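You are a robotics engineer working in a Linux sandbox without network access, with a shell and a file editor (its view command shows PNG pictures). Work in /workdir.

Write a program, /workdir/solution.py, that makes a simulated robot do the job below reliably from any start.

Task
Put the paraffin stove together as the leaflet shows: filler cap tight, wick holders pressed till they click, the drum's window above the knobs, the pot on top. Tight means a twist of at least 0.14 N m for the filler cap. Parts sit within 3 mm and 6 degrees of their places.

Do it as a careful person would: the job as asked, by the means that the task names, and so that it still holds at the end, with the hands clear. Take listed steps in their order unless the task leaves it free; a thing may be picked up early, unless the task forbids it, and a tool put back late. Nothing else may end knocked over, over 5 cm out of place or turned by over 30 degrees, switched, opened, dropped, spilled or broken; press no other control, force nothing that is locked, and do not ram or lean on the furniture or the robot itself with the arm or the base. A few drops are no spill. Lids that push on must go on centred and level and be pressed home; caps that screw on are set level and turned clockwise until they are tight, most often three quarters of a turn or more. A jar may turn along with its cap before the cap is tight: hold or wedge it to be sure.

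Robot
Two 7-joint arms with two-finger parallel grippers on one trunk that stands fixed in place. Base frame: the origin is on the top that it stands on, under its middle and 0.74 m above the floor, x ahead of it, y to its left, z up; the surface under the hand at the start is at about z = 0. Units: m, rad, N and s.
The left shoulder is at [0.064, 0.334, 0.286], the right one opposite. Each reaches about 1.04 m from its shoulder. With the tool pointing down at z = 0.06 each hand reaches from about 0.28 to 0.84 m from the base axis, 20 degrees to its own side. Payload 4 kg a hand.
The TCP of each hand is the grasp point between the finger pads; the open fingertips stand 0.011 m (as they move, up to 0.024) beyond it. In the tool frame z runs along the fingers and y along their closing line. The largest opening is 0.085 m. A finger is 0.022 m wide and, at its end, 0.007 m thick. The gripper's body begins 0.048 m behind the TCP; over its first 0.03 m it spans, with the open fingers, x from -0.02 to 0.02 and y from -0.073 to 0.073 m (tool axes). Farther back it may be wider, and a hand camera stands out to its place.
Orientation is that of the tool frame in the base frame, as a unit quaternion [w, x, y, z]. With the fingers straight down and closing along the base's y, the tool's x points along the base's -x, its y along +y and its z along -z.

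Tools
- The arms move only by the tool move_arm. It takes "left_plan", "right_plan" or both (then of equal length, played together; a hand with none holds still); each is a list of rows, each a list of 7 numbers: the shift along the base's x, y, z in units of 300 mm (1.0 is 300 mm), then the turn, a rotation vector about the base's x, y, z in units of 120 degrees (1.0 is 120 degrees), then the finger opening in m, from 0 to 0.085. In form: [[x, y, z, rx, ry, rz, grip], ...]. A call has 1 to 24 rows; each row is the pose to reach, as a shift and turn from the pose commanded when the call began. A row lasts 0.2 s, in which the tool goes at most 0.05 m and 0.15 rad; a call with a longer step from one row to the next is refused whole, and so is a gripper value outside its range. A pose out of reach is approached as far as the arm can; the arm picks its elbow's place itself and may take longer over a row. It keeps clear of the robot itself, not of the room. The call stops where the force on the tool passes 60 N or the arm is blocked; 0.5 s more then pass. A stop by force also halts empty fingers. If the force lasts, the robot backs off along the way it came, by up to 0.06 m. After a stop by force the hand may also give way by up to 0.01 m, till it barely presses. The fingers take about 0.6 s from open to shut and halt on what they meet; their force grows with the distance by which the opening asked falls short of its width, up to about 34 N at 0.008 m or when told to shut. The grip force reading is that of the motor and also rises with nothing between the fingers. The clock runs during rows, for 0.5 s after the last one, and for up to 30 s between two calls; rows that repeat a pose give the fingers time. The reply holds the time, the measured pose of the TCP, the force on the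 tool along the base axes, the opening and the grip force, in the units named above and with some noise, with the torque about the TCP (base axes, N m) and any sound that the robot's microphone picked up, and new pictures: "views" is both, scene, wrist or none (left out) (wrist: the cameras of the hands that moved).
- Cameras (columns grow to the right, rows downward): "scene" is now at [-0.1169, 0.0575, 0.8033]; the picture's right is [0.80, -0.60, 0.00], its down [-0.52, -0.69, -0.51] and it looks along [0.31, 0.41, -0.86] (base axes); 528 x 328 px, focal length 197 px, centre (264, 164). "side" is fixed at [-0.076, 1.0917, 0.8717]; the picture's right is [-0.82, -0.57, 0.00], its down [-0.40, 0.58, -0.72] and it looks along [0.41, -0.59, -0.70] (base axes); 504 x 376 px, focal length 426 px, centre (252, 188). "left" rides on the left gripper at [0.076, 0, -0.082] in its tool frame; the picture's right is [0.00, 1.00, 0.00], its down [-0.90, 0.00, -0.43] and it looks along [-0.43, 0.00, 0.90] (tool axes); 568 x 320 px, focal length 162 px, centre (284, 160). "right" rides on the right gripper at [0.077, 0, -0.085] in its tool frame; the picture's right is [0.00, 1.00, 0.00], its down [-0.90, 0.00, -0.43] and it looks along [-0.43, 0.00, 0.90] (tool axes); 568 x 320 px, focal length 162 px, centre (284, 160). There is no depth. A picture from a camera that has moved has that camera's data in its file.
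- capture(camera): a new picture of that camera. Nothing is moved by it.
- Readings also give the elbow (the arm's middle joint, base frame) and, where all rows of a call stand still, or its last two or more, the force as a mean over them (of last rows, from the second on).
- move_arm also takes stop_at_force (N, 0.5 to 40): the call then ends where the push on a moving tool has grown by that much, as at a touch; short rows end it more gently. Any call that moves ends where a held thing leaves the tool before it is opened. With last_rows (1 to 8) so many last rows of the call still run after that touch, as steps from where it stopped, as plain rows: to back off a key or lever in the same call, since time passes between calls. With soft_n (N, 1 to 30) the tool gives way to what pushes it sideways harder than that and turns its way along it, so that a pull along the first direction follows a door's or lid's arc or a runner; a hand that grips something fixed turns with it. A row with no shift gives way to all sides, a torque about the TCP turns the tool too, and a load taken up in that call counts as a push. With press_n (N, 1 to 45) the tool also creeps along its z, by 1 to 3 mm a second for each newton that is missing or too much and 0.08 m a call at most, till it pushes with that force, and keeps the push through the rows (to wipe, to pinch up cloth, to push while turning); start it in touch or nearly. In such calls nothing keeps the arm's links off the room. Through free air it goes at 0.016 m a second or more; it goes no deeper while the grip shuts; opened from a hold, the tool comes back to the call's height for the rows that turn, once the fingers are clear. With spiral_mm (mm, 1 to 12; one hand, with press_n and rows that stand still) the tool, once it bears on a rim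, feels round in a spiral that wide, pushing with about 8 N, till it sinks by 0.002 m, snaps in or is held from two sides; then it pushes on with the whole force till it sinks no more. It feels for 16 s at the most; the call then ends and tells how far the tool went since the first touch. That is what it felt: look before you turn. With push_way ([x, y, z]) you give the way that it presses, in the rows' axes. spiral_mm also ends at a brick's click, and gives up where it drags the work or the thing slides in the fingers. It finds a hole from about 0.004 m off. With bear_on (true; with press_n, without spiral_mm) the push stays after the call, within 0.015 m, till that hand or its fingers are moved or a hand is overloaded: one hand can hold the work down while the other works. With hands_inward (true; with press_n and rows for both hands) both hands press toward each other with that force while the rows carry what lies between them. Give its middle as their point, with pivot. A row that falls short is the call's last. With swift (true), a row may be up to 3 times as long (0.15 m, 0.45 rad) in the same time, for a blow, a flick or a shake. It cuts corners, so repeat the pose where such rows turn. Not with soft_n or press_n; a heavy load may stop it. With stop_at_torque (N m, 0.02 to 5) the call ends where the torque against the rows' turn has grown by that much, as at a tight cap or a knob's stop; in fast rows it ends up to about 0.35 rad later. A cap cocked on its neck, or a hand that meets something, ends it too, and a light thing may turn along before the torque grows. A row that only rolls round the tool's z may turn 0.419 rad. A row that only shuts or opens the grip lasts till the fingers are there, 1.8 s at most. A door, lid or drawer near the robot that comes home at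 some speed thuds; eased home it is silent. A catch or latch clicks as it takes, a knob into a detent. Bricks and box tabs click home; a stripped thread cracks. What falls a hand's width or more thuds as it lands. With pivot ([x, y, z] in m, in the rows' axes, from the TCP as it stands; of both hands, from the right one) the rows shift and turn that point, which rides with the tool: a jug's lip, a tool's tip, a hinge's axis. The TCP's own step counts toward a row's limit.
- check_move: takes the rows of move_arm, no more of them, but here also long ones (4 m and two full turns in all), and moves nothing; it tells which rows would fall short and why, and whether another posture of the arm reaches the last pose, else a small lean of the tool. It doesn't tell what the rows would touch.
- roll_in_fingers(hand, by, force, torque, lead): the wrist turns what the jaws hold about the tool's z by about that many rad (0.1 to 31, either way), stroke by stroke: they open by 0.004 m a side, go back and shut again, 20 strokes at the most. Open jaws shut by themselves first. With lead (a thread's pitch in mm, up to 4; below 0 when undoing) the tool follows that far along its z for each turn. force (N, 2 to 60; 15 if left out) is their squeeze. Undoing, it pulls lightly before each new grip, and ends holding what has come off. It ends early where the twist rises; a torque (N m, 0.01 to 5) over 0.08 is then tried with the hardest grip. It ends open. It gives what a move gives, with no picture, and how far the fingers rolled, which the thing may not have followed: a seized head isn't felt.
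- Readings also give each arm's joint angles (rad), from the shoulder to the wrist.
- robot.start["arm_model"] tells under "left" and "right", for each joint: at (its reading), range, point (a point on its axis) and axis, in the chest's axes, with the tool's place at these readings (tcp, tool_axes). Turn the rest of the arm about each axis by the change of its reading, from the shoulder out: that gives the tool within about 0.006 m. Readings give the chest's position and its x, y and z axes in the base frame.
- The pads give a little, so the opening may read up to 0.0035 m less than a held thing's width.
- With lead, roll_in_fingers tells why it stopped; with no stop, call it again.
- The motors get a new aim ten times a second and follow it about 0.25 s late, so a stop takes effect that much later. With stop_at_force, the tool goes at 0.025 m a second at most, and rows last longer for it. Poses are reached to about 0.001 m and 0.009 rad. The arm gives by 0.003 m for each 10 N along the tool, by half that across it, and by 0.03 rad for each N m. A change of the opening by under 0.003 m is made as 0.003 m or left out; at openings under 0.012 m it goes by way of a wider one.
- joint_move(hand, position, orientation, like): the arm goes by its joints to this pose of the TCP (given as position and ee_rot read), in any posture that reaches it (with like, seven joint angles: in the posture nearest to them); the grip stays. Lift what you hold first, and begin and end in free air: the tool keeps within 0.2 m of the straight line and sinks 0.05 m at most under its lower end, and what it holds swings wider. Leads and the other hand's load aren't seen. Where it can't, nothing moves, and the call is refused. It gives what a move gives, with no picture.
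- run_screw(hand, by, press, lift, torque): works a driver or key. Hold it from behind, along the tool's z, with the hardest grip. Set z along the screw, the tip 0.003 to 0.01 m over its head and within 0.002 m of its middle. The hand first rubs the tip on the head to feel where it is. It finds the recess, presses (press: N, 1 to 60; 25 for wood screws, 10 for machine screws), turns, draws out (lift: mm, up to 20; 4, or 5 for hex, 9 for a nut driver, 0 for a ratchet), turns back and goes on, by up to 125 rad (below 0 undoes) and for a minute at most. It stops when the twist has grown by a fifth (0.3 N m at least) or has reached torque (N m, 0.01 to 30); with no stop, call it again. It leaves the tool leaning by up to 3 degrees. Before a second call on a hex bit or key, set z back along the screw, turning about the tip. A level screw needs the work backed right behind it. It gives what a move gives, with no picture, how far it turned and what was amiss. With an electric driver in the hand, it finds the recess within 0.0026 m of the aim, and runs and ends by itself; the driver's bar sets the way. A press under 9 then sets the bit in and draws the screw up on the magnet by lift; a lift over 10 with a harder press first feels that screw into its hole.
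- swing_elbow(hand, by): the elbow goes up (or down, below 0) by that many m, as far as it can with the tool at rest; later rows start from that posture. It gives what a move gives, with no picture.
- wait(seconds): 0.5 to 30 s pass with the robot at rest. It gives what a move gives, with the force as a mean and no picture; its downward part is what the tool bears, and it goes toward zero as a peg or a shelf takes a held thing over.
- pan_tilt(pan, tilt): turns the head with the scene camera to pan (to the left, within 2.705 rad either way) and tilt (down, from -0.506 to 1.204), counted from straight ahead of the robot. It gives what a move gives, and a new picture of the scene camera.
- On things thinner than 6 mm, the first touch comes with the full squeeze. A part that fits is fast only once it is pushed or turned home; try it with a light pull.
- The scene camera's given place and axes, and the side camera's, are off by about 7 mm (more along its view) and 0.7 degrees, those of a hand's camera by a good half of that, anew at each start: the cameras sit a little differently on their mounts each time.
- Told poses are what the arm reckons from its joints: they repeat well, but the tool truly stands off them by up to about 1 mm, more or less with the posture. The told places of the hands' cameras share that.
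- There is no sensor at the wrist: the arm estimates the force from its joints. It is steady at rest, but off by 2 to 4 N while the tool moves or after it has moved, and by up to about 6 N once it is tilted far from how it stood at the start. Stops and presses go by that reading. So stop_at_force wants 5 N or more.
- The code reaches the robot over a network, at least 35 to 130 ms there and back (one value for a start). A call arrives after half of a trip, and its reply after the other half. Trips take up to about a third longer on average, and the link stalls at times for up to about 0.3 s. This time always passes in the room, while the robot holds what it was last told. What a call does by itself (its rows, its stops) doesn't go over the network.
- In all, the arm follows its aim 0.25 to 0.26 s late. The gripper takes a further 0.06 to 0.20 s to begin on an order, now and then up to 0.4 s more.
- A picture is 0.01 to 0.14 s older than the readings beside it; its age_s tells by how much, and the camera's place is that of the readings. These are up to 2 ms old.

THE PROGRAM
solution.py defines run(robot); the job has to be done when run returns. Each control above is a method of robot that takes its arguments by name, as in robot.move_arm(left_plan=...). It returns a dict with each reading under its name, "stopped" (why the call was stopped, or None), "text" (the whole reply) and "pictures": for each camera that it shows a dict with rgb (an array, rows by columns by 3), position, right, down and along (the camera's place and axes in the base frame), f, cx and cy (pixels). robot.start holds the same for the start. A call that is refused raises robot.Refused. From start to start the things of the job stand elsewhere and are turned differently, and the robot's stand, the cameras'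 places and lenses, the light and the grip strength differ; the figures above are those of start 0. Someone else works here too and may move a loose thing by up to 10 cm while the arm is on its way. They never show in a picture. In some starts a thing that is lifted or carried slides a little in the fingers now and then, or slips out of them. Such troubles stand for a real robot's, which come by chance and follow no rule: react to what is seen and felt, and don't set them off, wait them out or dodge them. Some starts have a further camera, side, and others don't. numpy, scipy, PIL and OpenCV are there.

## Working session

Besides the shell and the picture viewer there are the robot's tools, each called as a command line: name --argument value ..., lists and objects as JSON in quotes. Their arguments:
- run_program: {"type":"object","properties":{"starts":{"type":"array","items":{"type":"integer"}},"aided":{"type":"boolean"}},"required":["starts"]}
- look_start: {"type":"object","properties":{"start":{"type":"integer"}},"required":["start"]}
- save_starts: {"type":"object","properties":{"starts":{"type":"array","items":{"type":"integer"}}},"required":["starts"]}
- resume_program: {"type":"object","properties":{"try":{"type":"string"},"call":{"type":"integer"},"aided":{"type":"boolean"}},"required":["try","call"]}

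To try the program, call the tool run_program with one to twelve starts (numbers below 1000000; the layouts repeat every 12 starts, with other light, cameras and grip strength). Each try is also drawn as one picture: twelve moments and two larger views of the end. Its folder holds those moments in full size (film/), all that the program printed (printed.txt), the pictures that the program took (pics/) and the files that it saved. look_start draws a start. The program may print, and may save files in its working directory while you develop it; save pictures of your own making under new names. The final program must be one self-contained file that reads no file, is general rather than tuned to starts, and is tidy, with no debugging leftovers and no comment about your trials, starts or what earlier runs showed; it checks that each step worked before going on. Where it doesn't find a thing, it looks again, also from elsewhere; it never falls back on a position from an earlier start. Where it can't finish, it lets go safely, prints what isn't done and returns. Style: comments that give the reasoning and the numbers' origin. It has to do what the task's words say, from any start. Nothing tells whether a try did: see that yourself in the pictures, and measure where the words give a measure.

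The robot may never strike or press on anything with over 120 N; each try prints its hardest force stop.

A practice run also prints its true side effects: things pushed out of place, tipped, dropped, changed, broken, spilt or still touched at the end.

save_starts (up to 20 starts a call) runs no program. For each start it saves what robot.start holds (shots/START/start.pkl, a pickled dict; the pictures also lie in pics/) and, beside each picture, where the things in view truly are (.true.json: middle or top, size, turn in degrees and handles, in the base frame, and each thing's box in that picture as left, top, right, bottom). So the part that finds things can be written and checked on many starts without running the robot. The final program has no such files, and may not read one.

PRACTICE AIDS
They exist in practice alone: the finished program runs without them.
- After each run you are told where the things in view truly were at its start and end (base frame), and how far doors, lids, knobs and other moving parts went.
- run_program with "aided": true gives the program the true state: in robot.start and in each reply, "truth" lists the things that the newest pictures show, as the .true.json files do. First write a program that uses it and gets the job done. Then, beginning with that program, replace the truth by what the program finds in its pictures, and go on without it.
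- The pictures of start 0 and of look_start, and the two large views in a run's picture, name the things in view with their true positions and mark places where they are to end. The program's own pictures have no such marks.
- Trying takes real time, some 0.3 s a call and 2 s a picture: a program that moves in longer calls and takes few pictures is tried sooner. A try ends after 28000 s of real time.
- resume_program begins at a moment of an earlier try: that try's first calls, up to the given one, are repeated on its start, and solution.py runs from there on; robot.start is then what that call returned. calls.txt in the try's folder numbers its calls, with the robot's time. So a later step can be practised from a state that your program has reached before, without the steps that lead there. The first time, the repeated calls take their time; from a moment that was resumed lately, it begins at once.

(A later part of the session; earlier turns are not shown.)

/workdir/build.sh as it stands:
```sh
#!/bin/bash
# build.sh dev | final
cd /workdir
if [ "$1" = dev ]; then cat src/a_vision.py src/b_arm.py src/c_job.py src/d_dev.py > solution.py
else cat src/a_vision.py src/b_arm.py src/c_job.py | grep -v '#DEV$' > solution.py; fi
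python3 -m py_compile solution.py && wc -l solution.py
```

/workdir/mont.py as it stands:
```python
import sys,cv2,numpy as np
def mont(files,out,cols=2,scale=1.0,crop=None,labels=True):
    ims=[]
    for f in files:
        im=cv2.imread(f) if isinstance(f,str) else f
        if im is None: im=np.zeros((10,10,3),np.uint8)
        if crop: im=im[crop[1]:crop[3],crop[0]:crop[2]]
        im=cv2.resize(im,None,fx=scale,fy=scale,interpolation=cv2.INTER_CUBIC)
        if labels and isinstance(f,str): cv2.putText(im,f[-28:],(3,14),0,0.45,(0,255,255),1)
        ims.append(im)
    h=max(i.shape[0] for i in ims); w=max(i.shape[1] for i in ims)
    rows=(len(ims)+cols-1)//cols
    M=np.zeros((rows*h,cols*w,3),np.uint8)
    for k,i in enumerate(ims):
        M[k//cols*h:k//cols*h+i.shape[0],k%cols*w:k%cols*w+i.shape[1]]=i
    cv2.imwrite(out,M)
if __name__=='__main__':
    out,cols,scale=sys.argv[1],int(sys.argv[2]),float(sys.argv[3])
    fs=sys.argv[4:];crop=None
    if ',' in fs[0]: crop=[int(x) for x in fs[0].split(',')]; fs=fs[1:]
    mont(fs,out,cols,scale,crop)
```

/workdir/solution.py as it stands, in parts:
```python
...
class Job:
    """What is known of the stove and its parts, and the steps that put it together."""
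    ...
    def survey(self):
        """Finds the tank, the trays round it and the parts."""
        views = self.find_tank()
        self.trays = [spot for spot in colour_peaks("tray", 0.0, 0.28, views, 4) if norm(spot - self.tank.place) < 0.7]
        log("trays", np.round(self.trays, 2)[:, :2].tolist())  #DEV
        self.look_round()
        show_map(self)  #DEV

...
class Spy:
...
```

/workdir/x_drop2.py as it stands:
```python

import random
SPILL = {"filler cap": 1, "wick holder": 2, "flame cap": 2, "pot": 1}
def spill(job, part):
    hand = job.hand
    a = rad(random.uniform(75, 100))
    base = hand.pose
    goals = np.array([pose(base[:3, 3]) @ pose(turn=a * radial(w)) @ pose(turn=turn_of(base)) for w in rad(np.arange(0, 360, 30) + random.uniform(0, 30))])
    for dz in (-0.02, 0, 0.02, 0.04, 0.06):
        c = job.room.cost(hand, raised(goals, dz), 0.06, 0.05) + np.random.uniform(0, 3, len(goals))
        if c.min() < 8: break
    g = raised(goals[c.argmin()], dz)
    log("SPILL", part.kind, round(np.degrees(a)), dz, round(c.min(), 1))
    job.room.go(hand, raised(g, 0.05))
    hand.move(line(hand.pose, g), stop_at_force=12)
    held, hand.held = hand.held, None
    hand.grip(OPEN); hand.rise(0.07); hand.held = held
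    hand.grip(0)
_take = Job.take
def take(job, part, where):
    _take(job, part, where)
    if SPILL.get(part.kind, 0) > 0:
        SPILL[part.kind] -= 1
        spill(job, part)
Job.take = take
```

```bash
cd /workdir && for s in 79 0 4; do echo == $s; grep -E "SPILL|examine|TROUBLE|  plan|LOST" runs/031_start$s/log.txt | grep -v pic | awk '/SPILL/{p=1} p' | head -16 | cut -c1-150; done; python3 mont.py v/a.png 3 0.8 200,40,936,560 $(for s in 79 0 4; do ls runs/031_start$s/o/*examine*.jpg | tail -3; done)
```

```text
== 79
   81.9 c39 SPILL filler cap 78 -0.02 7.7
   95.4 c46 TROUBLE the filler cap slipped out of the fingers T[-7.5 -9.4 -6.5]
  115.8 c57 examine filler cap True [ 0.195 -0.424  0.016] 0 0.66 T[-0.3  0.4 -0.5]
~ 115.8 c57   plan filler cap left 3.1 lean 20 twist [-0.7 -1.1]
~ 115.8 c57   plan filler cap right 6.3 lean 20 twist [0.1 0.1]
~ 322.2 c172   plan wick holder left 2.3 lean 10 twist [1. 1.]
~ 322.2 c172   plan wick holder right 4.0 lean 20 twist [-0.  -0.4]
~ 322.2 c172   plan wick holder left 3.8 lean 10 twist [2. 1.]
~ 322.2 c172   plan wick holder right 23.5 lean 20 twist [ 0.  -0.4]
~ 322.2 c172   plan wick holder left 2.3 lean 10 twist [1.1 1. ]
~ 322.2 c172   plan wick holder right 19.0 lean 20 twist [ 0.  -0.4]
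~ 322.2 c172   plan wick holder left 2.3 lean 10 twist [1. 1.]
~ 322.2 c172   plan wick holder right 4.0 lean 20 twist [-0.  -0.4]
  337.2 c181 SPILL wick holder 94 0.06 23.0
  352.3 c189 TROUBLE the wick holder slipped out of the fingers T[-9.3 40.5 -6. ]
  388.3 c203 examine wick holder True [ 0.246 -0.262  0.025] 101 0.91 T[ 0.2 -0.   0.7] tilt 100
== 0
  236.5 c112 SPILL filler cap 97 0.06 11.4
  253.5 c121 TROUBLE the filler cap slipped out of the fingers T[ 45.7 -32.  -11.5] tilt 90
  295.8 c134 examine filler cap True [0.2   0.036 0.022] 88 0.73 T[-0.1  0.2  0.2] tilt 90
~ 295.8 c134   plan filler cap left 94.5 lean 74 twist [1.4 2.9]
~ 295.8 c134   plan filler cap right 26.3 lean 64 twist [0.2 2.9]
  368.9 c167 TROUBLE the filler cap had fallen over and has been set down anew T[-0.4 -0.3 -0.5]
  405.5 c183 examine filler cap True [0.261 0.032 0.016] 0 0.75 T[-0.2 -0.5 -0.5]
~ 405.5 c183   plan filler cap left 1.7 lean 0 twist [-0.6 -0.5]
~ 405.5 c183   plan filler cap right 2.8 lean 20 twist [2.2 0.7]
~ 586.9 c281   plan wick holder left 2.3 lean 10 twist [-0.7 -0.5]
~ 586.9 c281   plan wick holder right 28.8 lean 40 twist [2.6 0.4]
~ 586.9 c281   plan wick holder left 2.3 lean 10 twist [ 0.  -0.5]
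~ 586.9 c281   plan wick holder right 26.5 lean 40 twist [2.5 0.4]
~ 586.9 c281   plan wick holder left 2.5 lean 20 twist [ 0.1 -0.4]
~ 586.9 c281   plan wick holder right 24.2 lean 40 twist [2.3 0.4]
~ 586.9 c281   plan wick holder left 2.3 lean 10 twist [ 0.  -0.5]
== 4
   87.2 c40 SPILL filler cap 88 0.06 8.5
  100.8 c47 TROUBLE the filler cap slipped out of the fingers T[-52.2 163.6 -11.5] tilt 90
  131.5 c60 examine filler cap True [ 0.124 -0.109  0.023] 87 0.7 T[-0.2  0.3  0.7] tilt 90
~ 131.5 c60   plan filler cap left 85.4 lean 14 twist [-2.4  0.5]
~ 131.5 c60   plan filler cap right 93.0 lean 24 twist [ 3. -0.]
  131.5 c61 TROUBLE neither hand can get at the filler cap T[-0.2  0.3  0.7] tilt 90
  167.6 c73 examine filler cap True [ 0.124 -0.109  0.023] 88 0.68 T[-0.1  0.4  0.5] tilt 90
~ 167.6 c73   plan filler cap left 86.3 lean 14 twist [-2.4  0.5]
~ 167.6 c73   plan filler cap right 94.2 lean 34 twist [ 2.6 -0.1]
  167.6 c74 TROUBLE neither hand can get at the filler cap T[-0.1  0.4  0.5] tilt 90
  200.1 c86 examine filler cap True [ 0.123 -0.109  0.022] 90 0.82 T[-0.5  0.2  0.4] tilt 90
~ 200.1 c86   plan filler cap left 84.8 lean 15 twist [-2.4  0.5]
~ 200.1 c86   plan filler cap right 92.6 lean 15 twist [ 2.8 -1. ]
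  200.1 c87 TROUBLE neither hand can get at the filler cap T[-0.5  0.2  0.4] tilt 90
  233.6 c99 examine filler cap True [ 0.124 -0.109  0.023] 90 0.79 T[-0.4  0.3  0.6] tilt 90
~ 233.6 c99   plan filler cap left 86.2 lean 15 twist [-2.4  0.5]
```

View /workdir/v/a.png

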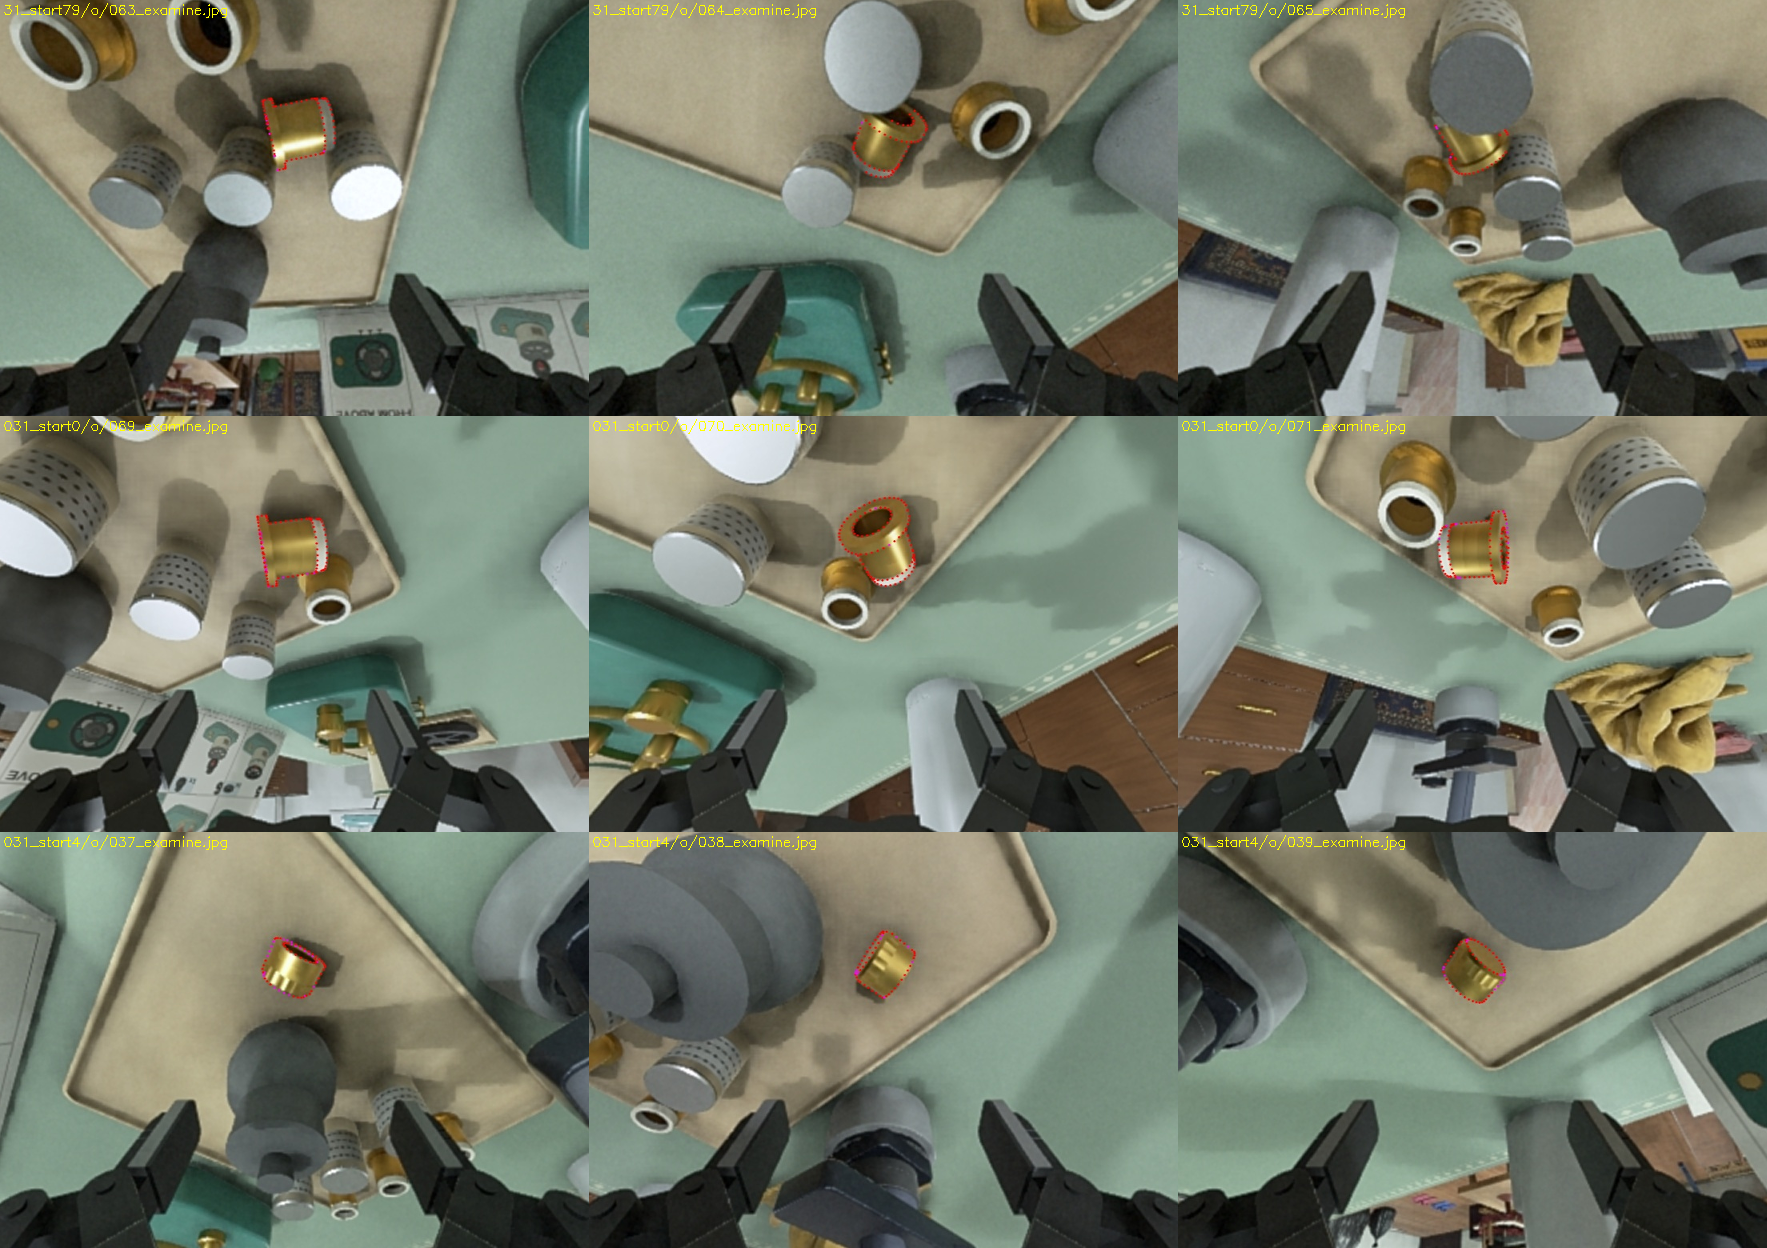

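```bash
cd /workdir; cat > x_room.py <<'E'

def run(robot):
    robot = Spy(robot)
    job = Job(robot)
    job.survey()
    start = {k: v for k, v in robot.start.items()}
    pickle.dump(dict(start=start, heights=job.room.heights, things=[(t.kind, t.pose) for t in job.things], trays=job.trays, hand=job.hand.name), open("room.pkl", "wb"))
E
./build.sh dev && cat x_room.py >> solution.py
```

```text
1971 solution.py
```

run_program --starts '[0,1,2,3,4,5,6,7,8,9,10,11]' --aided true

```text
start 0: the program ran to its end; ended at 168 s after 74 calls; force stops 0; side effects: none; picture: runs/032_start0/film.png
truly, at the start (base frame, m): stove tank middle [0.342, 0.464, 0.039], turned -102.0 degrees; flame cap middle [0.311, 0.225, 0.034], turned -93.0 degrees; flame cap middle [0.307, 0.156, 0.034], turned -93.0 degrees; flame cap middle [0.303, 0.086, 0.034], turned -93.0 degrees; stove drum middle [0.426, 0.844, 0.061], turned -38.0 degrees; pot grate middle [0.291, 0.737, 0.017], turned -88.0 degrees; stone dizi pot middle [0.405, 0.108, 0.06], turned -93.0 degrees; wick holder middle [0.236, 0.229, 0.024], turned -93.0 degrees; wick holder middle [0.232, 0.16, 0.024], turned -93.0 degrees; wick holder middle [0.229, 0.09, 0.024], turned -93.0 degrees; filler cap middle [0.26, 0.031, 0.017], turned -93.0 degrees; right stove tray middle [0.361, 0.129, 0.007], turned -93.0 degrees; yellow t-shirt middle [0.201, -0.159, 0.033], its own corners (two of the hem, then the upper outer ends) [[0.137, -0.154, 0.001], [0.175, -0.164, 0.001], [0.226, -0.252, 0.001], [0.151, -0.08, 0.001]], the middle of its top edge [0.298, -0.175, 0.002], 22% lying open; stove leaflet middle [0.662, 0.355, 0.133], turned -89.0 degrees
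truly, at the end (base frame, m): stove tank middle [0.342, 0.464, 0.039], turned -102.0 degrees; flame cap middle [0.311, 0.225, 0.034], turned -93.0 degrees; flame cap middle [0.307, 0.156, 0.034], turned -93.0 degrees; flame cap middle [0.303, 0.086, 0.034], turned -93.0 degrees; stove drum middle [0.426, 0.844, 0.061], turned -38.0 degrees; pot grate middle [0.291, 0.737, 0.017], turned -88.0 degrees; stone dizi pot middle [0.405, 0.108, 0.06], turned -93.0 degrees; wick holder middle [0.236, 0.229, 0.024], turned -93.0 degrees; wick holder middle [0.232, 0.16, 0.024], turned -93.0 degrees; wick holder middle [0.229, 0.09, 0.024], turned -93.0 degrees; filler cap middle [0.26, 0.031, 0.017], turned -93.0 degrees; folded red t-shirt middle [0.151, -0.54, 0.01], turned -91.0 degrees

start 1: the program ran to its end; ended at 102 s after 42 calls; force stops 0; side effects: none; picture: runs/032_start1/film.png
truly, at the start (base frame, m): stove tank middle [0.307, 0.464, 0.039], turned -95.0 degrees; flame cap middle [0.301, 0.219, 0.034], turned -89.0 degrees; flame cap middle [0.302, 0.149, 0.034], turned -89.0 degrees; flame cap middle [0.303, 0.079, 0.034], turned -89.0 degrees; stove drum middle [0.392, 0.842, 0.061], turned -33.0 degrees; pot grate middle [0.268, 0.723, 0.017], turned -83.0 degrees; stone dizi pot middle [0.403, 0.108, 0.06], turned -89.0 degrees; wick holder middle [0.226, 0.218, 0.024], turned -89.0 degrees; wick holder middle [0.227, 0.148, 0.024], turned -89.0 degrees; wick holder middle [0.228, 0.078, 0.024], turned -89.0 degrees; filler cap middle [0.264, 0.021, 0.017], turned -89.0 degrees; stove leaflet middle [0.66, 0.4, 0.133], turned -91.0 degrees; right stove tray middle [0.358, 0.126, 0.007], turned -89.0 degrees; left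 stove tray middle [0.351, 0.785, 0.007], turned -83.0 degrees; yellow t-shirt middle [0.201, -0.159, 0.033], its own corners (two of the hem, then the upper outer ends) [[0.137, -0.154, 0.001], [0.175, -0.164, 0.001], [0.226, -0.252, 0.001], [0.151, -0.08, 0.001]], the middle of its top edge [0.298, -0.175, 0.002], 22% lying open
truly, at the end (base frame, m): stove tank middle [0.307, 0.464, 0.039], turned -95.0 degrees; flame cap middle [0.301, 0.219, 0.034], turned -89.0 degrees; flame cap middle [0.302, 0.149, 0.034], turned -89.0 degrees; flame cap middle [0.303, 0.079, 0.034], turned -89.0 degrees; stove drum middle [0.392, 0.842, 0.061], turned -33.0 degrees; pot grate middle [0.268, 0.723, 0.017], turned -83.0 degrees; stone dizi pot middle [0.403, 0.108, 0.06], turned -89.0 degrees; wick holder middle [0.226, 0.218, 0.024], turned -89.0 degrees; wick holder middle [0.227, 0.148, 0.024], turned -89.0 degrees; wick holder middle [0.228, 0.078, 0.024], turned -89.0 degrees; filler cap middle [0.264, 0.021, 0.017], turned -89.0 degrees; left stove tray middle [0.351, 0.785, 0.007], turned -83.0 degrees; folded red t-shirt middle [0.151, -0.54, 0.01], turned -91.0 degrees

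start 2: the program ran to its end; ended at 62 s after 27 calls; force stops 0; side effects: none; picture: runs/032_start2/film.png
truly, at the start (base frame, m): stove tank middle [0.266, 0.004, 0.039], turned -106.0 degrees; flame cap middle [0.273, -0.226, 0.034], turned -92.0 degrees; flame cap middle [0.27, -0.295, 0.034], turned -92.0 degrees; flame cap middle [0.268, -0.365, 0.034], turned -92.0 degrees; stove drum middle [0.378, 0.405, 0.061], turned -44.0 degrees; pot grate middle [0.232, 0.313, 0.017], turned -94.0 degrees; stone dizi pot middle [0.369, -0.341, 0.06], turned -92.0 degrees; wick holder middle [0.198, -0.223, 0.024], turned -92.0 degrees; wick holder middle [0.196, -0.293, 0.024], turned -92.0 degrees; wick holder middle [0.193, -0.362, 0.024], turned -92.0 degrees; filler cap middle [0.226, -0.421, 0.017], turned -92.0 degrees; stove leaflet middle [0.629, -0.036, 0.133], turned -90.0 degrees; right stove tray middle [0.325, -0.32, 0.007], turned -92.0 degrees; yellow t-shirt middle [0.152, -0.609, 0.033], its own corners (two of the hem, then the upper outer ends) [[0.087, -0.604, 0.001], [0.125, -0.613, 0.001], [0.176, -0.702, 0.001], [0.102, -0.53, 0.001]], the middle of its top edge [0.248, -0.625, 0.002], 22% lying open
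truly, at the end (base frame, m): stove tank middle [0.266, 0.004, 0.039], turned -106.0 degrees; flame cap middle [0.273, -0.226, 0.034], turned -92.0 degrees; flame cap middle [0.27, -0.295, 0.034], turned -92.0 degrees; flame cap middle [0.268, -0.365, 0.034], turned -92.0 degrees; stove drum middle [0.378, 0.405, 0.061], turned -44.0 degrees; pot grate middle [0.232, 0.313, 0.017], turned -94.0 degrees; stone dizi pot middle [0.369, -0.341, 0.06], turned -92.0 degrees; wick holder middle [0.198, -0.223, 0.024], turned -92.0 degrees; wick holder middle [0.196, -0.293, 0.024], turned -92.0 degrees; wick holder middle [0.193, -0.362, 0.024], turned -92.0 degrees; filler cap middle [0.226, -0.421, 0.017], turned -92.0 degrees; right stove tray middle [0.325, -0.32, 0.007], turned -92.0 degrees; yellow t-shirt middle [0.152, -0.609, 0.033], its own corners (two of the hem, then the upper outer ends) [[0.087, -0.604, 0.001], [0.125, -0.613, 0.001], [0.176, -0.702, 0.001], [0.102, -0.53, 0.001]], the middle of its top edge [0.248, -0.625, 0.002], 22% lying open

start 3: the program ran to its end; ended at 91 s after 39 calls; force stops 0; side effects: none; picture: runs/032_start3/film.png
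truly, at the start (base frame, m): stove tank middle [0.351, 0.467, 0.039], turned -80.0 degrees; flame cap middle [0.318, 0.224, 0.034], turned -94.0 degrees; flame cap middle [0.314, 0.154, 0.034], turned -94.0 degrees; flame cap middle [0.309, 0.085, 0.034], turned -94.0 degrees; stove drum middle [0.427, 0.841, 0.061], turned -45.0 degrees; pot grate middle [0.28, 0.751, 0.017], turned -95.0 degrees; stone dizi pot middle [0.411, 0.106, 0.06], turned -94.0 degrees; wick holder middle [0.243, 0.229, 0.024], turned -94.0 degrees; wick holder middle [0.239, 0.159, 0.024], turned -94.0 degrees; wick holder middle [0.234, 0.089, 0.024], turned -94.0 degrees; filler cap middle [0.266, 0.03, 0.017], turned -94.0 degrees; stove leaflet middle [0.679, 0.406, 0.133], turned -92.0 degrees; right stove tray middle [0.367, 0.128, 0.007], turned -94.0 degrees; left stove tray middle [0.374, 0.794, 0.007], turned -95.0 degrees; yellow t-shirt middle [0.201, -0.159, 0.033], its own corners (two of the hem, then the upper outer ends) [[0.137, -0.154, 0.001], [0.175, -0.164, 0.001], [0.226, -0.252, 0.001], [0.151, -0.08, 0.001]], the middle of its top edge [0.298, -0.175, 0.002], 22% lying open
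truly, at the end (base frame, m): stove tank middle [0.351, 0.467, 0.039], turned -80.0 degrees; flame cap middle [0.318, 0.224, 0.034], turned -94.0 degrees; flame cap middle [0.314, 0.154, 0.034], turned -94.0 degrees; flame cap middle [0.309, 0.085, 0.034], turned -94.0 degrees; stove drum middle [0.427, 0.841, 0.061], turned -45.0 degrees; pot grate middle [0.28, 0.751, 0.017], turned -95.0 degrees; stone dizi pot middle [0.411, 0.106, 0.06], turned -94.0 degrees; wick holder middle [0.243, 0.229, 0.024], turned -94.0 degrees; wick holder middle [0.239, 0.159, 0.024], turned -94.0 degrees; wick holder middle [0.234, 0.089, 0.024], turned -94.0 degrees; filler cap middle [0.266, 0.03, 0.017], turned -94.0 degrees; left stove tray middle [0.374, 0.794, 0.007], turned -95.0 degrees; folded red t-shirt middle [0.151, -0.54, 0.01], turned -91.0 degrees

start 4: the program ran to its end; ended at 72 s after 31 calls; force stops 0; side effects: none; picture: runs/032_start4/film.png
truly, at the start (base frame, m): stove tank middle [0.51, 0.004, 0.039], turned 169.0 degrees; flame cap middle [0.294, 0.035, 0.034], turned -179.0 degrees; flame cap middle [0.224, 0.034, 0.034], turned -179.0 degrees; flame cap middle [0.155, 0.032, 0.034], turned -179.0 degrees; stove drum middle [0.884, -0.12, 0.061], turned -143.0 degrees; pot grate middle [0.814, 0.038, 0.017], turned 167.0 degrees; stone dizi pot middle [0.185, -0.067, 0.06], turned -179.0 degrees; wick holder middle [0.293, 0.11, 0.024], turned -179.0 degrees; wick holder middle [0.223, 0.108, 0.024], turned -179.0 degrees; wick holder middle [0.153, 0.107, 0.024], turned -179.0 degrees; filler cap middle [0.096, 0.071, 0.017], turned -179.0 degrees; stove leaflet middle [0.41, -0.328, 0.133], turned -180.0 degrees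; right stove tray middle [0.202, -0.022, 0.007], turned -179.0 degrees
truly, at the end (base frame, m): stove tank middle [0.51, 0.004, 0.039], turned 169.0 degrees; flame cap middle [0.294, 0.035, 0.034], turned -179.0 degrees; flame cap middle [0.224, 0.034, 0.034], turned -179.0 degrees; flame cap middle [0.155, 0.032, 0.034], turned -179.0 degrees; stove drum middle [0.884, -0.12, 0.061], turned -143.0 degrees; pot grate middle [0.814, 0.038, 0.017], turned 167.0 degrees; stone dizi pot middle [0.185, -0.067, 0.06], turned -179.0 degrees; wick holder middle [0.293, 0.11, 0.024], turned -179.0 degrees; wick holder middle [0.223, 0.108, 0.024], turned -179.0 degrees; wick holder middle [0.153, 0.107, 0.024], turned -179.0 degrees; filler cap middle [0.096, 0.071, 0.017], turned -179.0 degrees; right stove tray middle [0.202, -0.022, 0.007], turned -179.0 degrees; yellow t-shirt middle [-0.109, 0.148, 0.033], its own corners (two of the hem, then the upper outer ends) [[-0.104, 0.213, 0.001], [-0.114, 0.175, 0.001], [-0.202, 0.123, 0.001], [-0.03, 0.198, 0.001]], the middle of its top edge [-0.125, 0.052, 0.002], 22% lying open; stove leaflet middle [0.41, -0.328, 0.133], turned -180.0 degrees

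start 5: the program ran to its end; ended at 72 s after 31 calls; force stops 0; side effects: none; picture: runs/032_start5/film.png
truly, at the start (base frame, m): stove tank middle [0.31, 0.429, 0.039], turned -92.0 degrees; flame cap middle [0.302, 0.175, 0.034], turned -93.0 degrees; flame cap middle [0.297, 0.105, 0.034], turned -93.0 degrees; flame cap middle [0.293, 0.035, 0.034], turned -93.0 degrees; stove drum middle [0.409, 0.788, 0.061], turned -36.0 degrees; pot grate middle [0.278, 0.676, 0.017], turned -86.0 degrees; stone dizi pot middle [0.395, 0.057, 0.06], turned -93.0 degrees; wick holder middle [0.227, 0.179, 0.024], turned -93.0 degrees; wick holder middle [0.223, 0.109, 0.024], turned -93.0 degrees; wick holder middle [0.218, 0.04, 0.024], turned -93.0 degrees; filler cap middle [0.25, -0.02, 0.017], turned -93.0 degrees; right stove tray middle [0.351, 0.079, 0.007], turned -93.0 degrees; left stove tray middle [0.364, 0.733, 0.007], turned -86.0 degrees; stove leaflet middle [0.659, 0.352, 0.133], turned -88.0 degrees; yellow t-shirt middle [0.201, -0.209, 0.033], its own corners (two of the hem, then the upper outer ends) [[0.137, -0.204, 0.001], [0.175, -0.214, 0.001], [0.226, -0.302, 0.001], [0.151, -0.13, 0.001]], the middle of its top edge [0.298, -0.225, 0.002], 22% lying open
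truly, at the end (base frame, m): stove tank middle [0.31, 0.429, 0.039], turned -92.0 degrees; flame cap middle [0.302, 0.175, 0.034], turned -93.0 degrees; flame cap middle [0.297, 0.105, 0.034], turned -93.0 degrees; flame cap middle [0.293, 0.035, 0.034], turned -93.0 degrees; stove drum middle [0.409, 0.788, 0.061], turned -36.0 degrees; pot grate middle [0.278, 0.676, 0.017], turned -86.0 degrees; stone dizi pot middle [0.395, 0.057, 0.06], turned -93.0 degrees; wick holder middle [0.227, 0.179, 0.024], turned -93.0 degrees; wick holder middle [0.223, 0.109, 0.024], turned -93.0 degrees; wick holder middle [0.218, 0.04, 0.024], turned -93.0 degrees; filler cap middle [0.25, -0.02, 0.017], turned -93.0 degrees; left stove tray middle [0.364, 0.733, 0.007], turned -86.0 degrees; stove leaflet middle [0.659, 0.352, 0.133], turned -88.0 degrees

start 6: the program ran to its end; ended at 67 s after 29 calls; force stops 0; side effects: none; picture: runs/032_start6/film.png
truly, at the start (base frame, m): stove tank middle [0.301, 0.457, 0.039], turned -80.0 degrees; flame cap middle [0.307, 0.218, 0.034], turned -87.0 degrees; flame cap middle [0.311, 0.148, 0.034], turned -87.0 degrees; flame cap middle [0.314, 0.078, 0.034], turned -87.0 degrees; stove drum middle [0.453, 0.824, 0.061], turned -43.0 degrees; pot grate middle [0.311, 0.727, 0.017], turned -93.0 degrees; stone dizi pot middle [0.413, 0.111, 0.06], turned -87.0 degrees; wick holder middle [0.232, 0.214, 0.024], turned -87.0 degrees; wick holder middle [0.236, 0.144, 0.024], turned -87.0 degrees; wick holder middle [0.239, 0.075, 0.024], turned -87.0 degrees; filler cap middle [0.277, 0.019, 0.017], turned -87.0 degrees; left stove tray middle [0.403, 0.774, 0.007], turned -93.0 degrees; right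 stove tray middle [0.367, 0.128, 0.007], turned -87.0 degrees; stove leaflet middle [0.666, 0.396, 0.133], turned -91.0 degrees; yellow t-shirt middle [0.201, -0.159, 0.033], its own corners (two of the hem, then the upper outer ends) [[0.137, -0.154, 0.001], [0.175, -0.164, 0.001], [0.226, -0.252, 0.001], [0.151, -0.08, 0.001]], the middle of its top edge [0.298, -0.175, 0.002], 22% lying open
truly, at the end (base frame, m): stove tank middle [0.301, 0.457, 0.039], turned -80.0 degrees; flame cap middle [0.307, 0.218, 0.034], turned -87.0 degrees; flame cap middle [0.311, 0.148, 0.034], turned -87.0 degrees; flame cap middle [0.314, 0.078, 0.034], turned -87.0 degrees; stove drum middle [0.453, 0.824, 0.061], turned -43.0 degrees; pot grate middle [0.311, 0.727, 0.017], turned -93.0 degrees; stone dizi pot middle [0.413, 0.111, 0.06], turned -87.0 degrees; wick holder middle [0.232, 0.214, 0.024], turned -87.0 degrees; wick holder middle [0.236, 0.144, 0.024], turned -87.0 degrees; wick holder middle [0.239, 0.075, 0.024], turned -87.0 degrees; filler cap middle [0.277, 0.019, 0.017], turned -87.0 degrees; left stove tray middle [0.403, 0.774, 0.007], turned -93.0 degrees; stove leaflet middle [0.666, 0.396, 0.133], turned -91.0 degrees; folded red t-shirt middle [0.151, -0.54, 0.01], turned -91.0 degrees

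start 7: the program ran to its end; ended at 67 s after 28 calls; force stops 0; side effects: none; picture: runs/032_start7/film.png
truly, at the start (base frame, m): stove tank middle [0.242, 0.008, 0.039], turned -63.0 degrees; flame cap middle [0.269, -0.23, 0.034], turned -94.0 degrees; flame cap middle [0.264, -0.3, 0.034], turned -94.0 degrees; flame cap middle [0.259, -0.369, 0.034], turned -94.0 degrees; stove drum middle [0.351, 0.409, 0.061], turned -36.0 degrees; pot grate middle [0.221, 0.295, 0.017], turned -86.0 degrees; stone dizi pot middle [0.361, -0.349, 0.06], turned -94.0 degrees; wick holder middle [0.194, -0.225, 0.024], turned -94.0 degrees; wick holder middle [0.189, -0.294, 0.024], turned -94.0 degrees; wick holder middle [0.184, -0.364, 0.024], turned -94.0 degrees; filler cap middle [0.215, -0.424, 0.017], turned -94.0 degrees; stove leaflet middle [0.624, -0.072, 0.133], turned -90.0 degrees; right stove tray middle [0.317, -0.327, 0.007], turned -94.0 degrees; yellow t-shirt middle [0.151, -0.609, 0.033], its own corners (two of the hem, then the upper outer ends) [[0.087, -0.604, 0.001], [0.125, -0.614, 0.001], [0.176, -0.702, 0.001], [0.101, -0.53, 0.001]], the middle of its top edge [0.248, -0.625, 0.002], 22% lying open
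truly, at the end (base frame, m): stove tank middle [0.242, 0.008, 0.039], turned -63.0 degrees; flame cap middle [0.269, -0.23, 0.034], turned -94.0 degrees; flame cap middle [0.264, -0.3, 0.034], turned -94.0 degrees; flame cap middle [0.259, -0.369, 0.034], turned -94.0 degrees; stove drum middle [0.351, 0.409, 0.061], turned -36.0 degrees; pot grate middle [0.221, 0.295, 0.017], turned -86.0 degrees; stone dizi pot middle [0.361, -0.349, 0.06], turned -94.0 degrees; wick holder middle [0.194, -0.225, 0.024], turned -94.0 degrees; wick holder middle [0.189, -0.294, 0.024], turned -94.0 degrees; wick holder middle [0.184, -0.364, 0.024], turned -94.0 degrees; filler cap middle [0.215, -0.424, 0.017], turned -94.0 degrees; right stove tray middle [0.317, -0.327, 0.007], turned -94.0 degrees; yellow t-shirt middle [0.151, -0.609, 0.033], its own corners (two of the hem, then the upper outer ends) [[0.087, -0.604, 0.001], [0.125, -0.614, 0.001], [0.176, -0.702, 0.001], [0.101, -0.53, 0.001]], the middle of its top edge [0.248, -0.625, 0.002], 22% lying open

start 8: the program ran to its end; ended at 70 s after 30 calls; force stops 0; side effects: none; picture: runs/032_start8/film.png
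truly, at the start (base frame, m): stove tank middle [0.359, 0.449, 0.039], turned -83.0 degrees; flame cap middle [0.309, 0.223, 0.034], turned -96.0 degrees; flame cap middle [0.302, 0.154, 0.034], turned -96.0 degrees; flame cap middle [0.295, 0.084, 0.034], turned -96.0 degrees; stove drum middle [0.403, 0.867, 0.061], turned -28.0 degrees; pot grate middle [0.291, 0.737, 0.017], turned -78.0 degrees; stone dizi pot middle [0.397, 0.102, 0.06], turned -96.0 degrees; wick holder middle [0.234, 0.23, 0.024], turned -96.0 degrees; wick holder middle [0.227, 0.161, 0.024], turned -96.0 degrees; wick holder middle [0.22, 0.091, 0.024], turned -96.0 degrees; filler cap middle [0.25, 0.031, 0.017], turned -96.0 degrees; right stove tray middle [0.354, 0.125, 0.007], turned -96.0 degrees; yellow t-shirt middle [0.202, -0.159, 0.033], its own corners (two of the hem, then the upper outer ends) [[0.137, -0.154, 0.001], [0.175, -0.163, 0.001], [0.226, -0.252, 0.001], [0.152, -0.08, 0.001]], the middle of its top edge [0.298, -0.175, 0.002], 22% lying open; left stove tray middle [0.368, 0.806, 0.007], turned -78.0 degrees; stove leaflet middle [0.673, 0.355, 0.133], turned -89.0 degrees
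truly, at the end (base frame, m): stove tank middle [0.359, 0.449, 0.039], turned -83.0 degrees; flame cap middle [0.309, 0.223, 0.034], turned -96.0 degrees; flame cap middle [0.302, 0.154, 0.034], turned -96.0 degrees; flame cap middle [0.295, 0.084, 0.034], turned -96.0 degrees; stove drum middle [0.403, 0.867, 0.061], turned -28.0 degrees; pot grate middle [0.291, 0.737, 0.017], turned -78.0 degrees; stone dizi pot middle [0.397, 0.102, 0.06], turned -96.0 degrees; wick holder middle [0.234, 0.23, 0.024], turned -96.0 degrees; wick holder middle [0.227, 0.161, 0.024], turned -96.0 degrees; wick holder middle [0.22, 0.091, 0.024], turned -96.0 degrees; filler cap middle [0.25, 0.031, 0.017], turned -96.0 degrees; left stove tray middle [0.368, 0.806, 0.007], turned -78.0 degrees; folded red t-shirt middle [0.151, -0.54, 0.01], turned -91.0 degrees; stove leaflet middle [0.673, 0.355, 0.133], turned -89.0 degrees

start 9: the program ran to its end; ended at 67 s after 27 calls; force stops 0; side effects: none; picture: runs/032_start9/film.png
truly, at the start (base frame, m): stove tank middle [0.342, 0.458, 0.039], turned -86.0 degrees; flame cap middle [0.31, 0.228, 0.034], turned -93.0 degrees; flame cap middle [0.306, 0.158, 0.034], turned -93.0 degrees; flame cap middle [0.302, 0.089, 0.034], turned -93.0 degrees; stove drum middle [0.407, 0.821, 0.061], turned -41.0 degrees; pot grate middle [0.267, 0.72, 0.017], turned -91.0 degrees; stone dizi pot middle [0.404, 0.111, 0.06], turned -93.0 degrees; wick holder middle [0.235, 0.232, 0.024], turned -93.0 degrees; wick holder middle [0.231, 0.162, 0.024], turned -93.0 degrees; wick holder middle [0.228, 0.092, 0.024], turned -93.0 degrees; filler cap middle [0.259, 0.033, 0.017], turned -93.0 degrees; right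 stove tray middle [0.36, 0.132, 0.007], turned -93.0 degrees; yellow t-shirt middle [0.201, -0.159, 0.033], its own corners (two of the hem, then the upper outer ends) [[0.137, -0.154, 0.001], [0.175, -0.164, 0.001], [0.226, -0.252, 0.001], [0.151, -0.08, 0.001]], the middle of its top edge [0.298, -0.175, 0.002], 22% lying open; stove leaflet middle [0.676, 0.413, 0.133], turned -93.0 degrees
truly, at the end (base frame, m): stove tank middle [0.342, 0.458, 0.039], turned -86.0 degrees; flame cap middle [0.31, 0.228, 0.034], turned -93.0 degrees; flame cap middle [0.306, 0.158, 0.034], turned -93.0 degrees; flame cap middle [0.302, 0.089, 0.034], turned -93.0 degrees; stove drum middle [0.407, 0.821, 0.061], turned -41.0 degrees; pot grate middle [0.267, 0.72, 0.017], turned -91.0 degrees; stone dizi pot middle [0.404, 0.111, 0.06], turned -93.0 degrees; wick holder middle [0.235, 0.232, 0.024], turned -93.0 degrees; wick holder middle [0.231, 0.162, 0.024], turned -93.0 degrees; wick holder middle [0.228, 0.092, 0.024], turned -93.0 degrees; filler cap middle [0.259, 0.033, 0.017], turned -93.0 degrees; left stove tray middle [0.358, 0.769, 0.007], turned -91.0 degrees; stove leaflet middle [0.676, 0.413, 0.133], turned -93.0 degrees; folded red t-shirt middle [0.151, -0.54, 0.01], turned -91.0 degrees

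start 10: the program ran to its end; ended at 83 s after 35 calls; force stops 0; side effects: none; picture: runs/032_start10/film.png
truly, at the start (base frame, m): stove tank middle [0.241, 0.466, 0.039], turned -94.0 degrees; flame cap middle [0.254, 0.218, 0.034], turned -89.0 degrees; flame cap middle [0.255, 0.149, 0.034], turned -89.0 degrees; flame cap middle [0.256, 0.079, 0.034], turned -89.0 degrees; stove drum middle [0.357, 0.849, 0.061], turned -47.0 degrees; pot grate middle [0.208, 0.762, 0.017], turned -97.0 degrees; stone dizi pot middle [0.356, 0.108, 0.06], turned -89.0 degrees; wick holder middle [0.179, 0.217, 0.024], turned -89.0 degrees; wick holder middle [0.18, 0.148, 0.024], turned -89.0 degrees; wick holder middle [0.181, 0.078, 0.024], turned -89.0 degrees; filler cap middle [0.217, 0.021, 0.017], turned -89.0 degrees; right stove tray middle [0.31, 0.126, 0.007], turned -89.0 degrees; stove leaflet middle [0.632, 0.4, 0.133], turned -92.0 degrees; yellow t-shirt middle [0.151, -0.159, 0.033], its own corners (two of the hem, then the upper outer ends) [[0.087, -0.154, 0.001], [0.125, -0.164, 0.001], [0.176, -0.252, 0.001], [0.101, -0.08, 0.001]], the middle of its top edge [0.248, -0.175, 0.002], 22% lying open; left stove tray middle [0.304, 0.802, 0.007], turned -97.0 degrees
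truly, at the end (base frame, m): stove tank middle [0.241, 0.466, 0.039], turned -94.0 degrees; flame cap middle [0.254, 0.218, 0.034], turned -89.0 degrees; flame cap middle [0.255, 0.149, 0.034], turned -89.0 degrees; flame cap middle [0.256, 0.079, 0.034], turned -89.0 degrees; stove drum middle [0.357, 0.849, 0.061], turned -47.0 degrees; pot grate middle [0.208, 0.762, 0.017], turned -97.0 degrees; stone dizi pot middle [0.356, 0.108, 0.06], turned -89.0 degrees; wick holder middle [0.179, 0.217, 0.024], turned -89.0 degrees; wick holder middle [0.18, 0.148, 0.024], turned -89.0 degrees; wick holder middle [0.181, 0.078, 0.024], turned -89.0 degrees; filler cap middle [0.217, 0.021, 0.017], turned -89.0 degrees; left stove tray middle [0.304, 0.802, 0.007], turned -97.0 degrees; stove leaflet middle [0.632, 0.4, 0.133], turned -92.0 degrees; folded red t-shirt middle [0.101, -0.54, 0.01], turned -91.0 degrees

start 11: the program ran to its end; ended at 101 s after 42 calls; force stops 0; side effects: none; picture: runs/032_start11/film.png
truly, at the start (base frame, m): stove tank middle [0.261, 0.121, 0.039], turned -82.0 degrees; flame cap middle [0.264, -0.136, 0.034], turned -96.0 degrees; flame cap middle [0.257, -0.205, 0.034], turned -96.0 degrees; flame cap middle [0.25, -0.274, 0.034], turned -96.0 degrees; stove drum middle [0.412, 0.484, 0.061], turned -46.0 degrees; pot grate middle [0.265, 0.395, 0.017], turned -96.0 degrees; stone dizi pot middle [0.352, -0.256, 0.06], turned -96.0 degrees; wick holder middle [0.189, -0.128, 0.024], turned -96.0 degrees; wick holder middle [0.182, -0.198, 0.024], turned -96.0 degrees; wick holder middle [0.175, -0.267, 0.024], turned -96.0 degrees; filler cap middle [0.205, -0.328, 0.017], turned -96.0 degrees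; stove leaflet middle [0.614, 0.05, 0.133], turned -90.0 degrees; right stove tray middle [0.309, -0.233, 0.007], turned -96.0 degrees
truly, at the end (base frame, m): stove tank middle [0.261, 0.121, 0.039], turned -82.0 degrees; flame cap middle [0.264, -0.136, 0.034], turned -96.0 degrees; flame cap middle [0.257, -0.205, 0.034], turned -96.0 degrees; flame cap middle [0.25, -0.274, 0.034], turned -96.0 degrees; stove drum middle [0.412, 0.484, 0.061], turned -46.0 degrees; pot grate middle [0.265, 0.395, 0.017], turned -96.0 degrees; stone dizi pot middle [0.352, -0.256, 0.06], turned -96.0 degrees; wick holder middle [0.189, -0.128, 0.024], turned -96.0 degrees; wick holder middle [0.182, -0.198, 0.024], turned -96.0 degrees; wick holder middle [0.175, -0.267, 0.024], turned -96.0 degrees; filler cap middle [0.205, -0.328, 0.017], turned -96.0 degrees; left stove tray middle [0.359, 0.437, 0.007], turned -96.0 degrees; yellow t-shirt middle [0.151, -0.509, 0.033], its own corners (two of the hem, then the upper outer ends) [[0.087, -0.504, 0.001], [0.125, -0.514, 0.001], [0.176, -0.602, 0.001], [0.101, -0.43, 0.001]], the middle of its top edge [0.248, -0.525, 0.002], 22% lying open; left candlestick tray middle [0.29, 0.525, -0.188], turned -90.0 degrees; folded red t-shirt middle [0.101, -0.89, 0.01], turned -91.0 degrees
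```

```bash
cd /workdir; ls; wc -l src/*.py; cat build.sh
```

```text
__pycache__
build.sh
cast.pkl
dv.py
e1.py
e2.py
e3.py
e4.py
e5.py
e6.py
ed.py
fall.txt
final_a.py
final_b.py
g_tank.py
geo.py
lg.sh
lib0.py
mont.py
pics
pm.py
runs
shots
solution.py
src
src_b
start0
t1.py
t2.py
t_a.py
t_cal.py
t_cast.py
t_e.py
t_fall.py
t_fall2.py
t_find.py
t_fk.py
t_fk2.py
t_flame.py
t_hand.py
t_hold.py
t_hold2.py
t_hold3.py
t_ik.py
t_leaf.py
t_leaf2.py
t_marks.py
t_plan.py
t_plan2.py
t_route.py
t_route2.py
t_route3.py
t_route4.py
t_shape.py
t_shape2.py
t_stat.py
t_tq.py
t_turn.py
t_win.py
t_win2.py
v
x_drop.py
x_drop2.py
x_room.py
   807 src/a_vision.py
   387 src/b_arm.py
   715 src/c_job.py
    62 src/d_dev.py
  1971 total
#!/bin/bash
# build.sh dev | final
cd /workdir
if [ "$1" = dev ]; then cat src/a_vision.py src/b_arm.py src/c_job.py src/d_dev.py > solution.py
else cat src/a_vision.py src/b_arm.py src/c_job.py | grep -v '#DEV$' > solution.py; fi
python3 -m py_compile solution.py && wc -l solution.py
```

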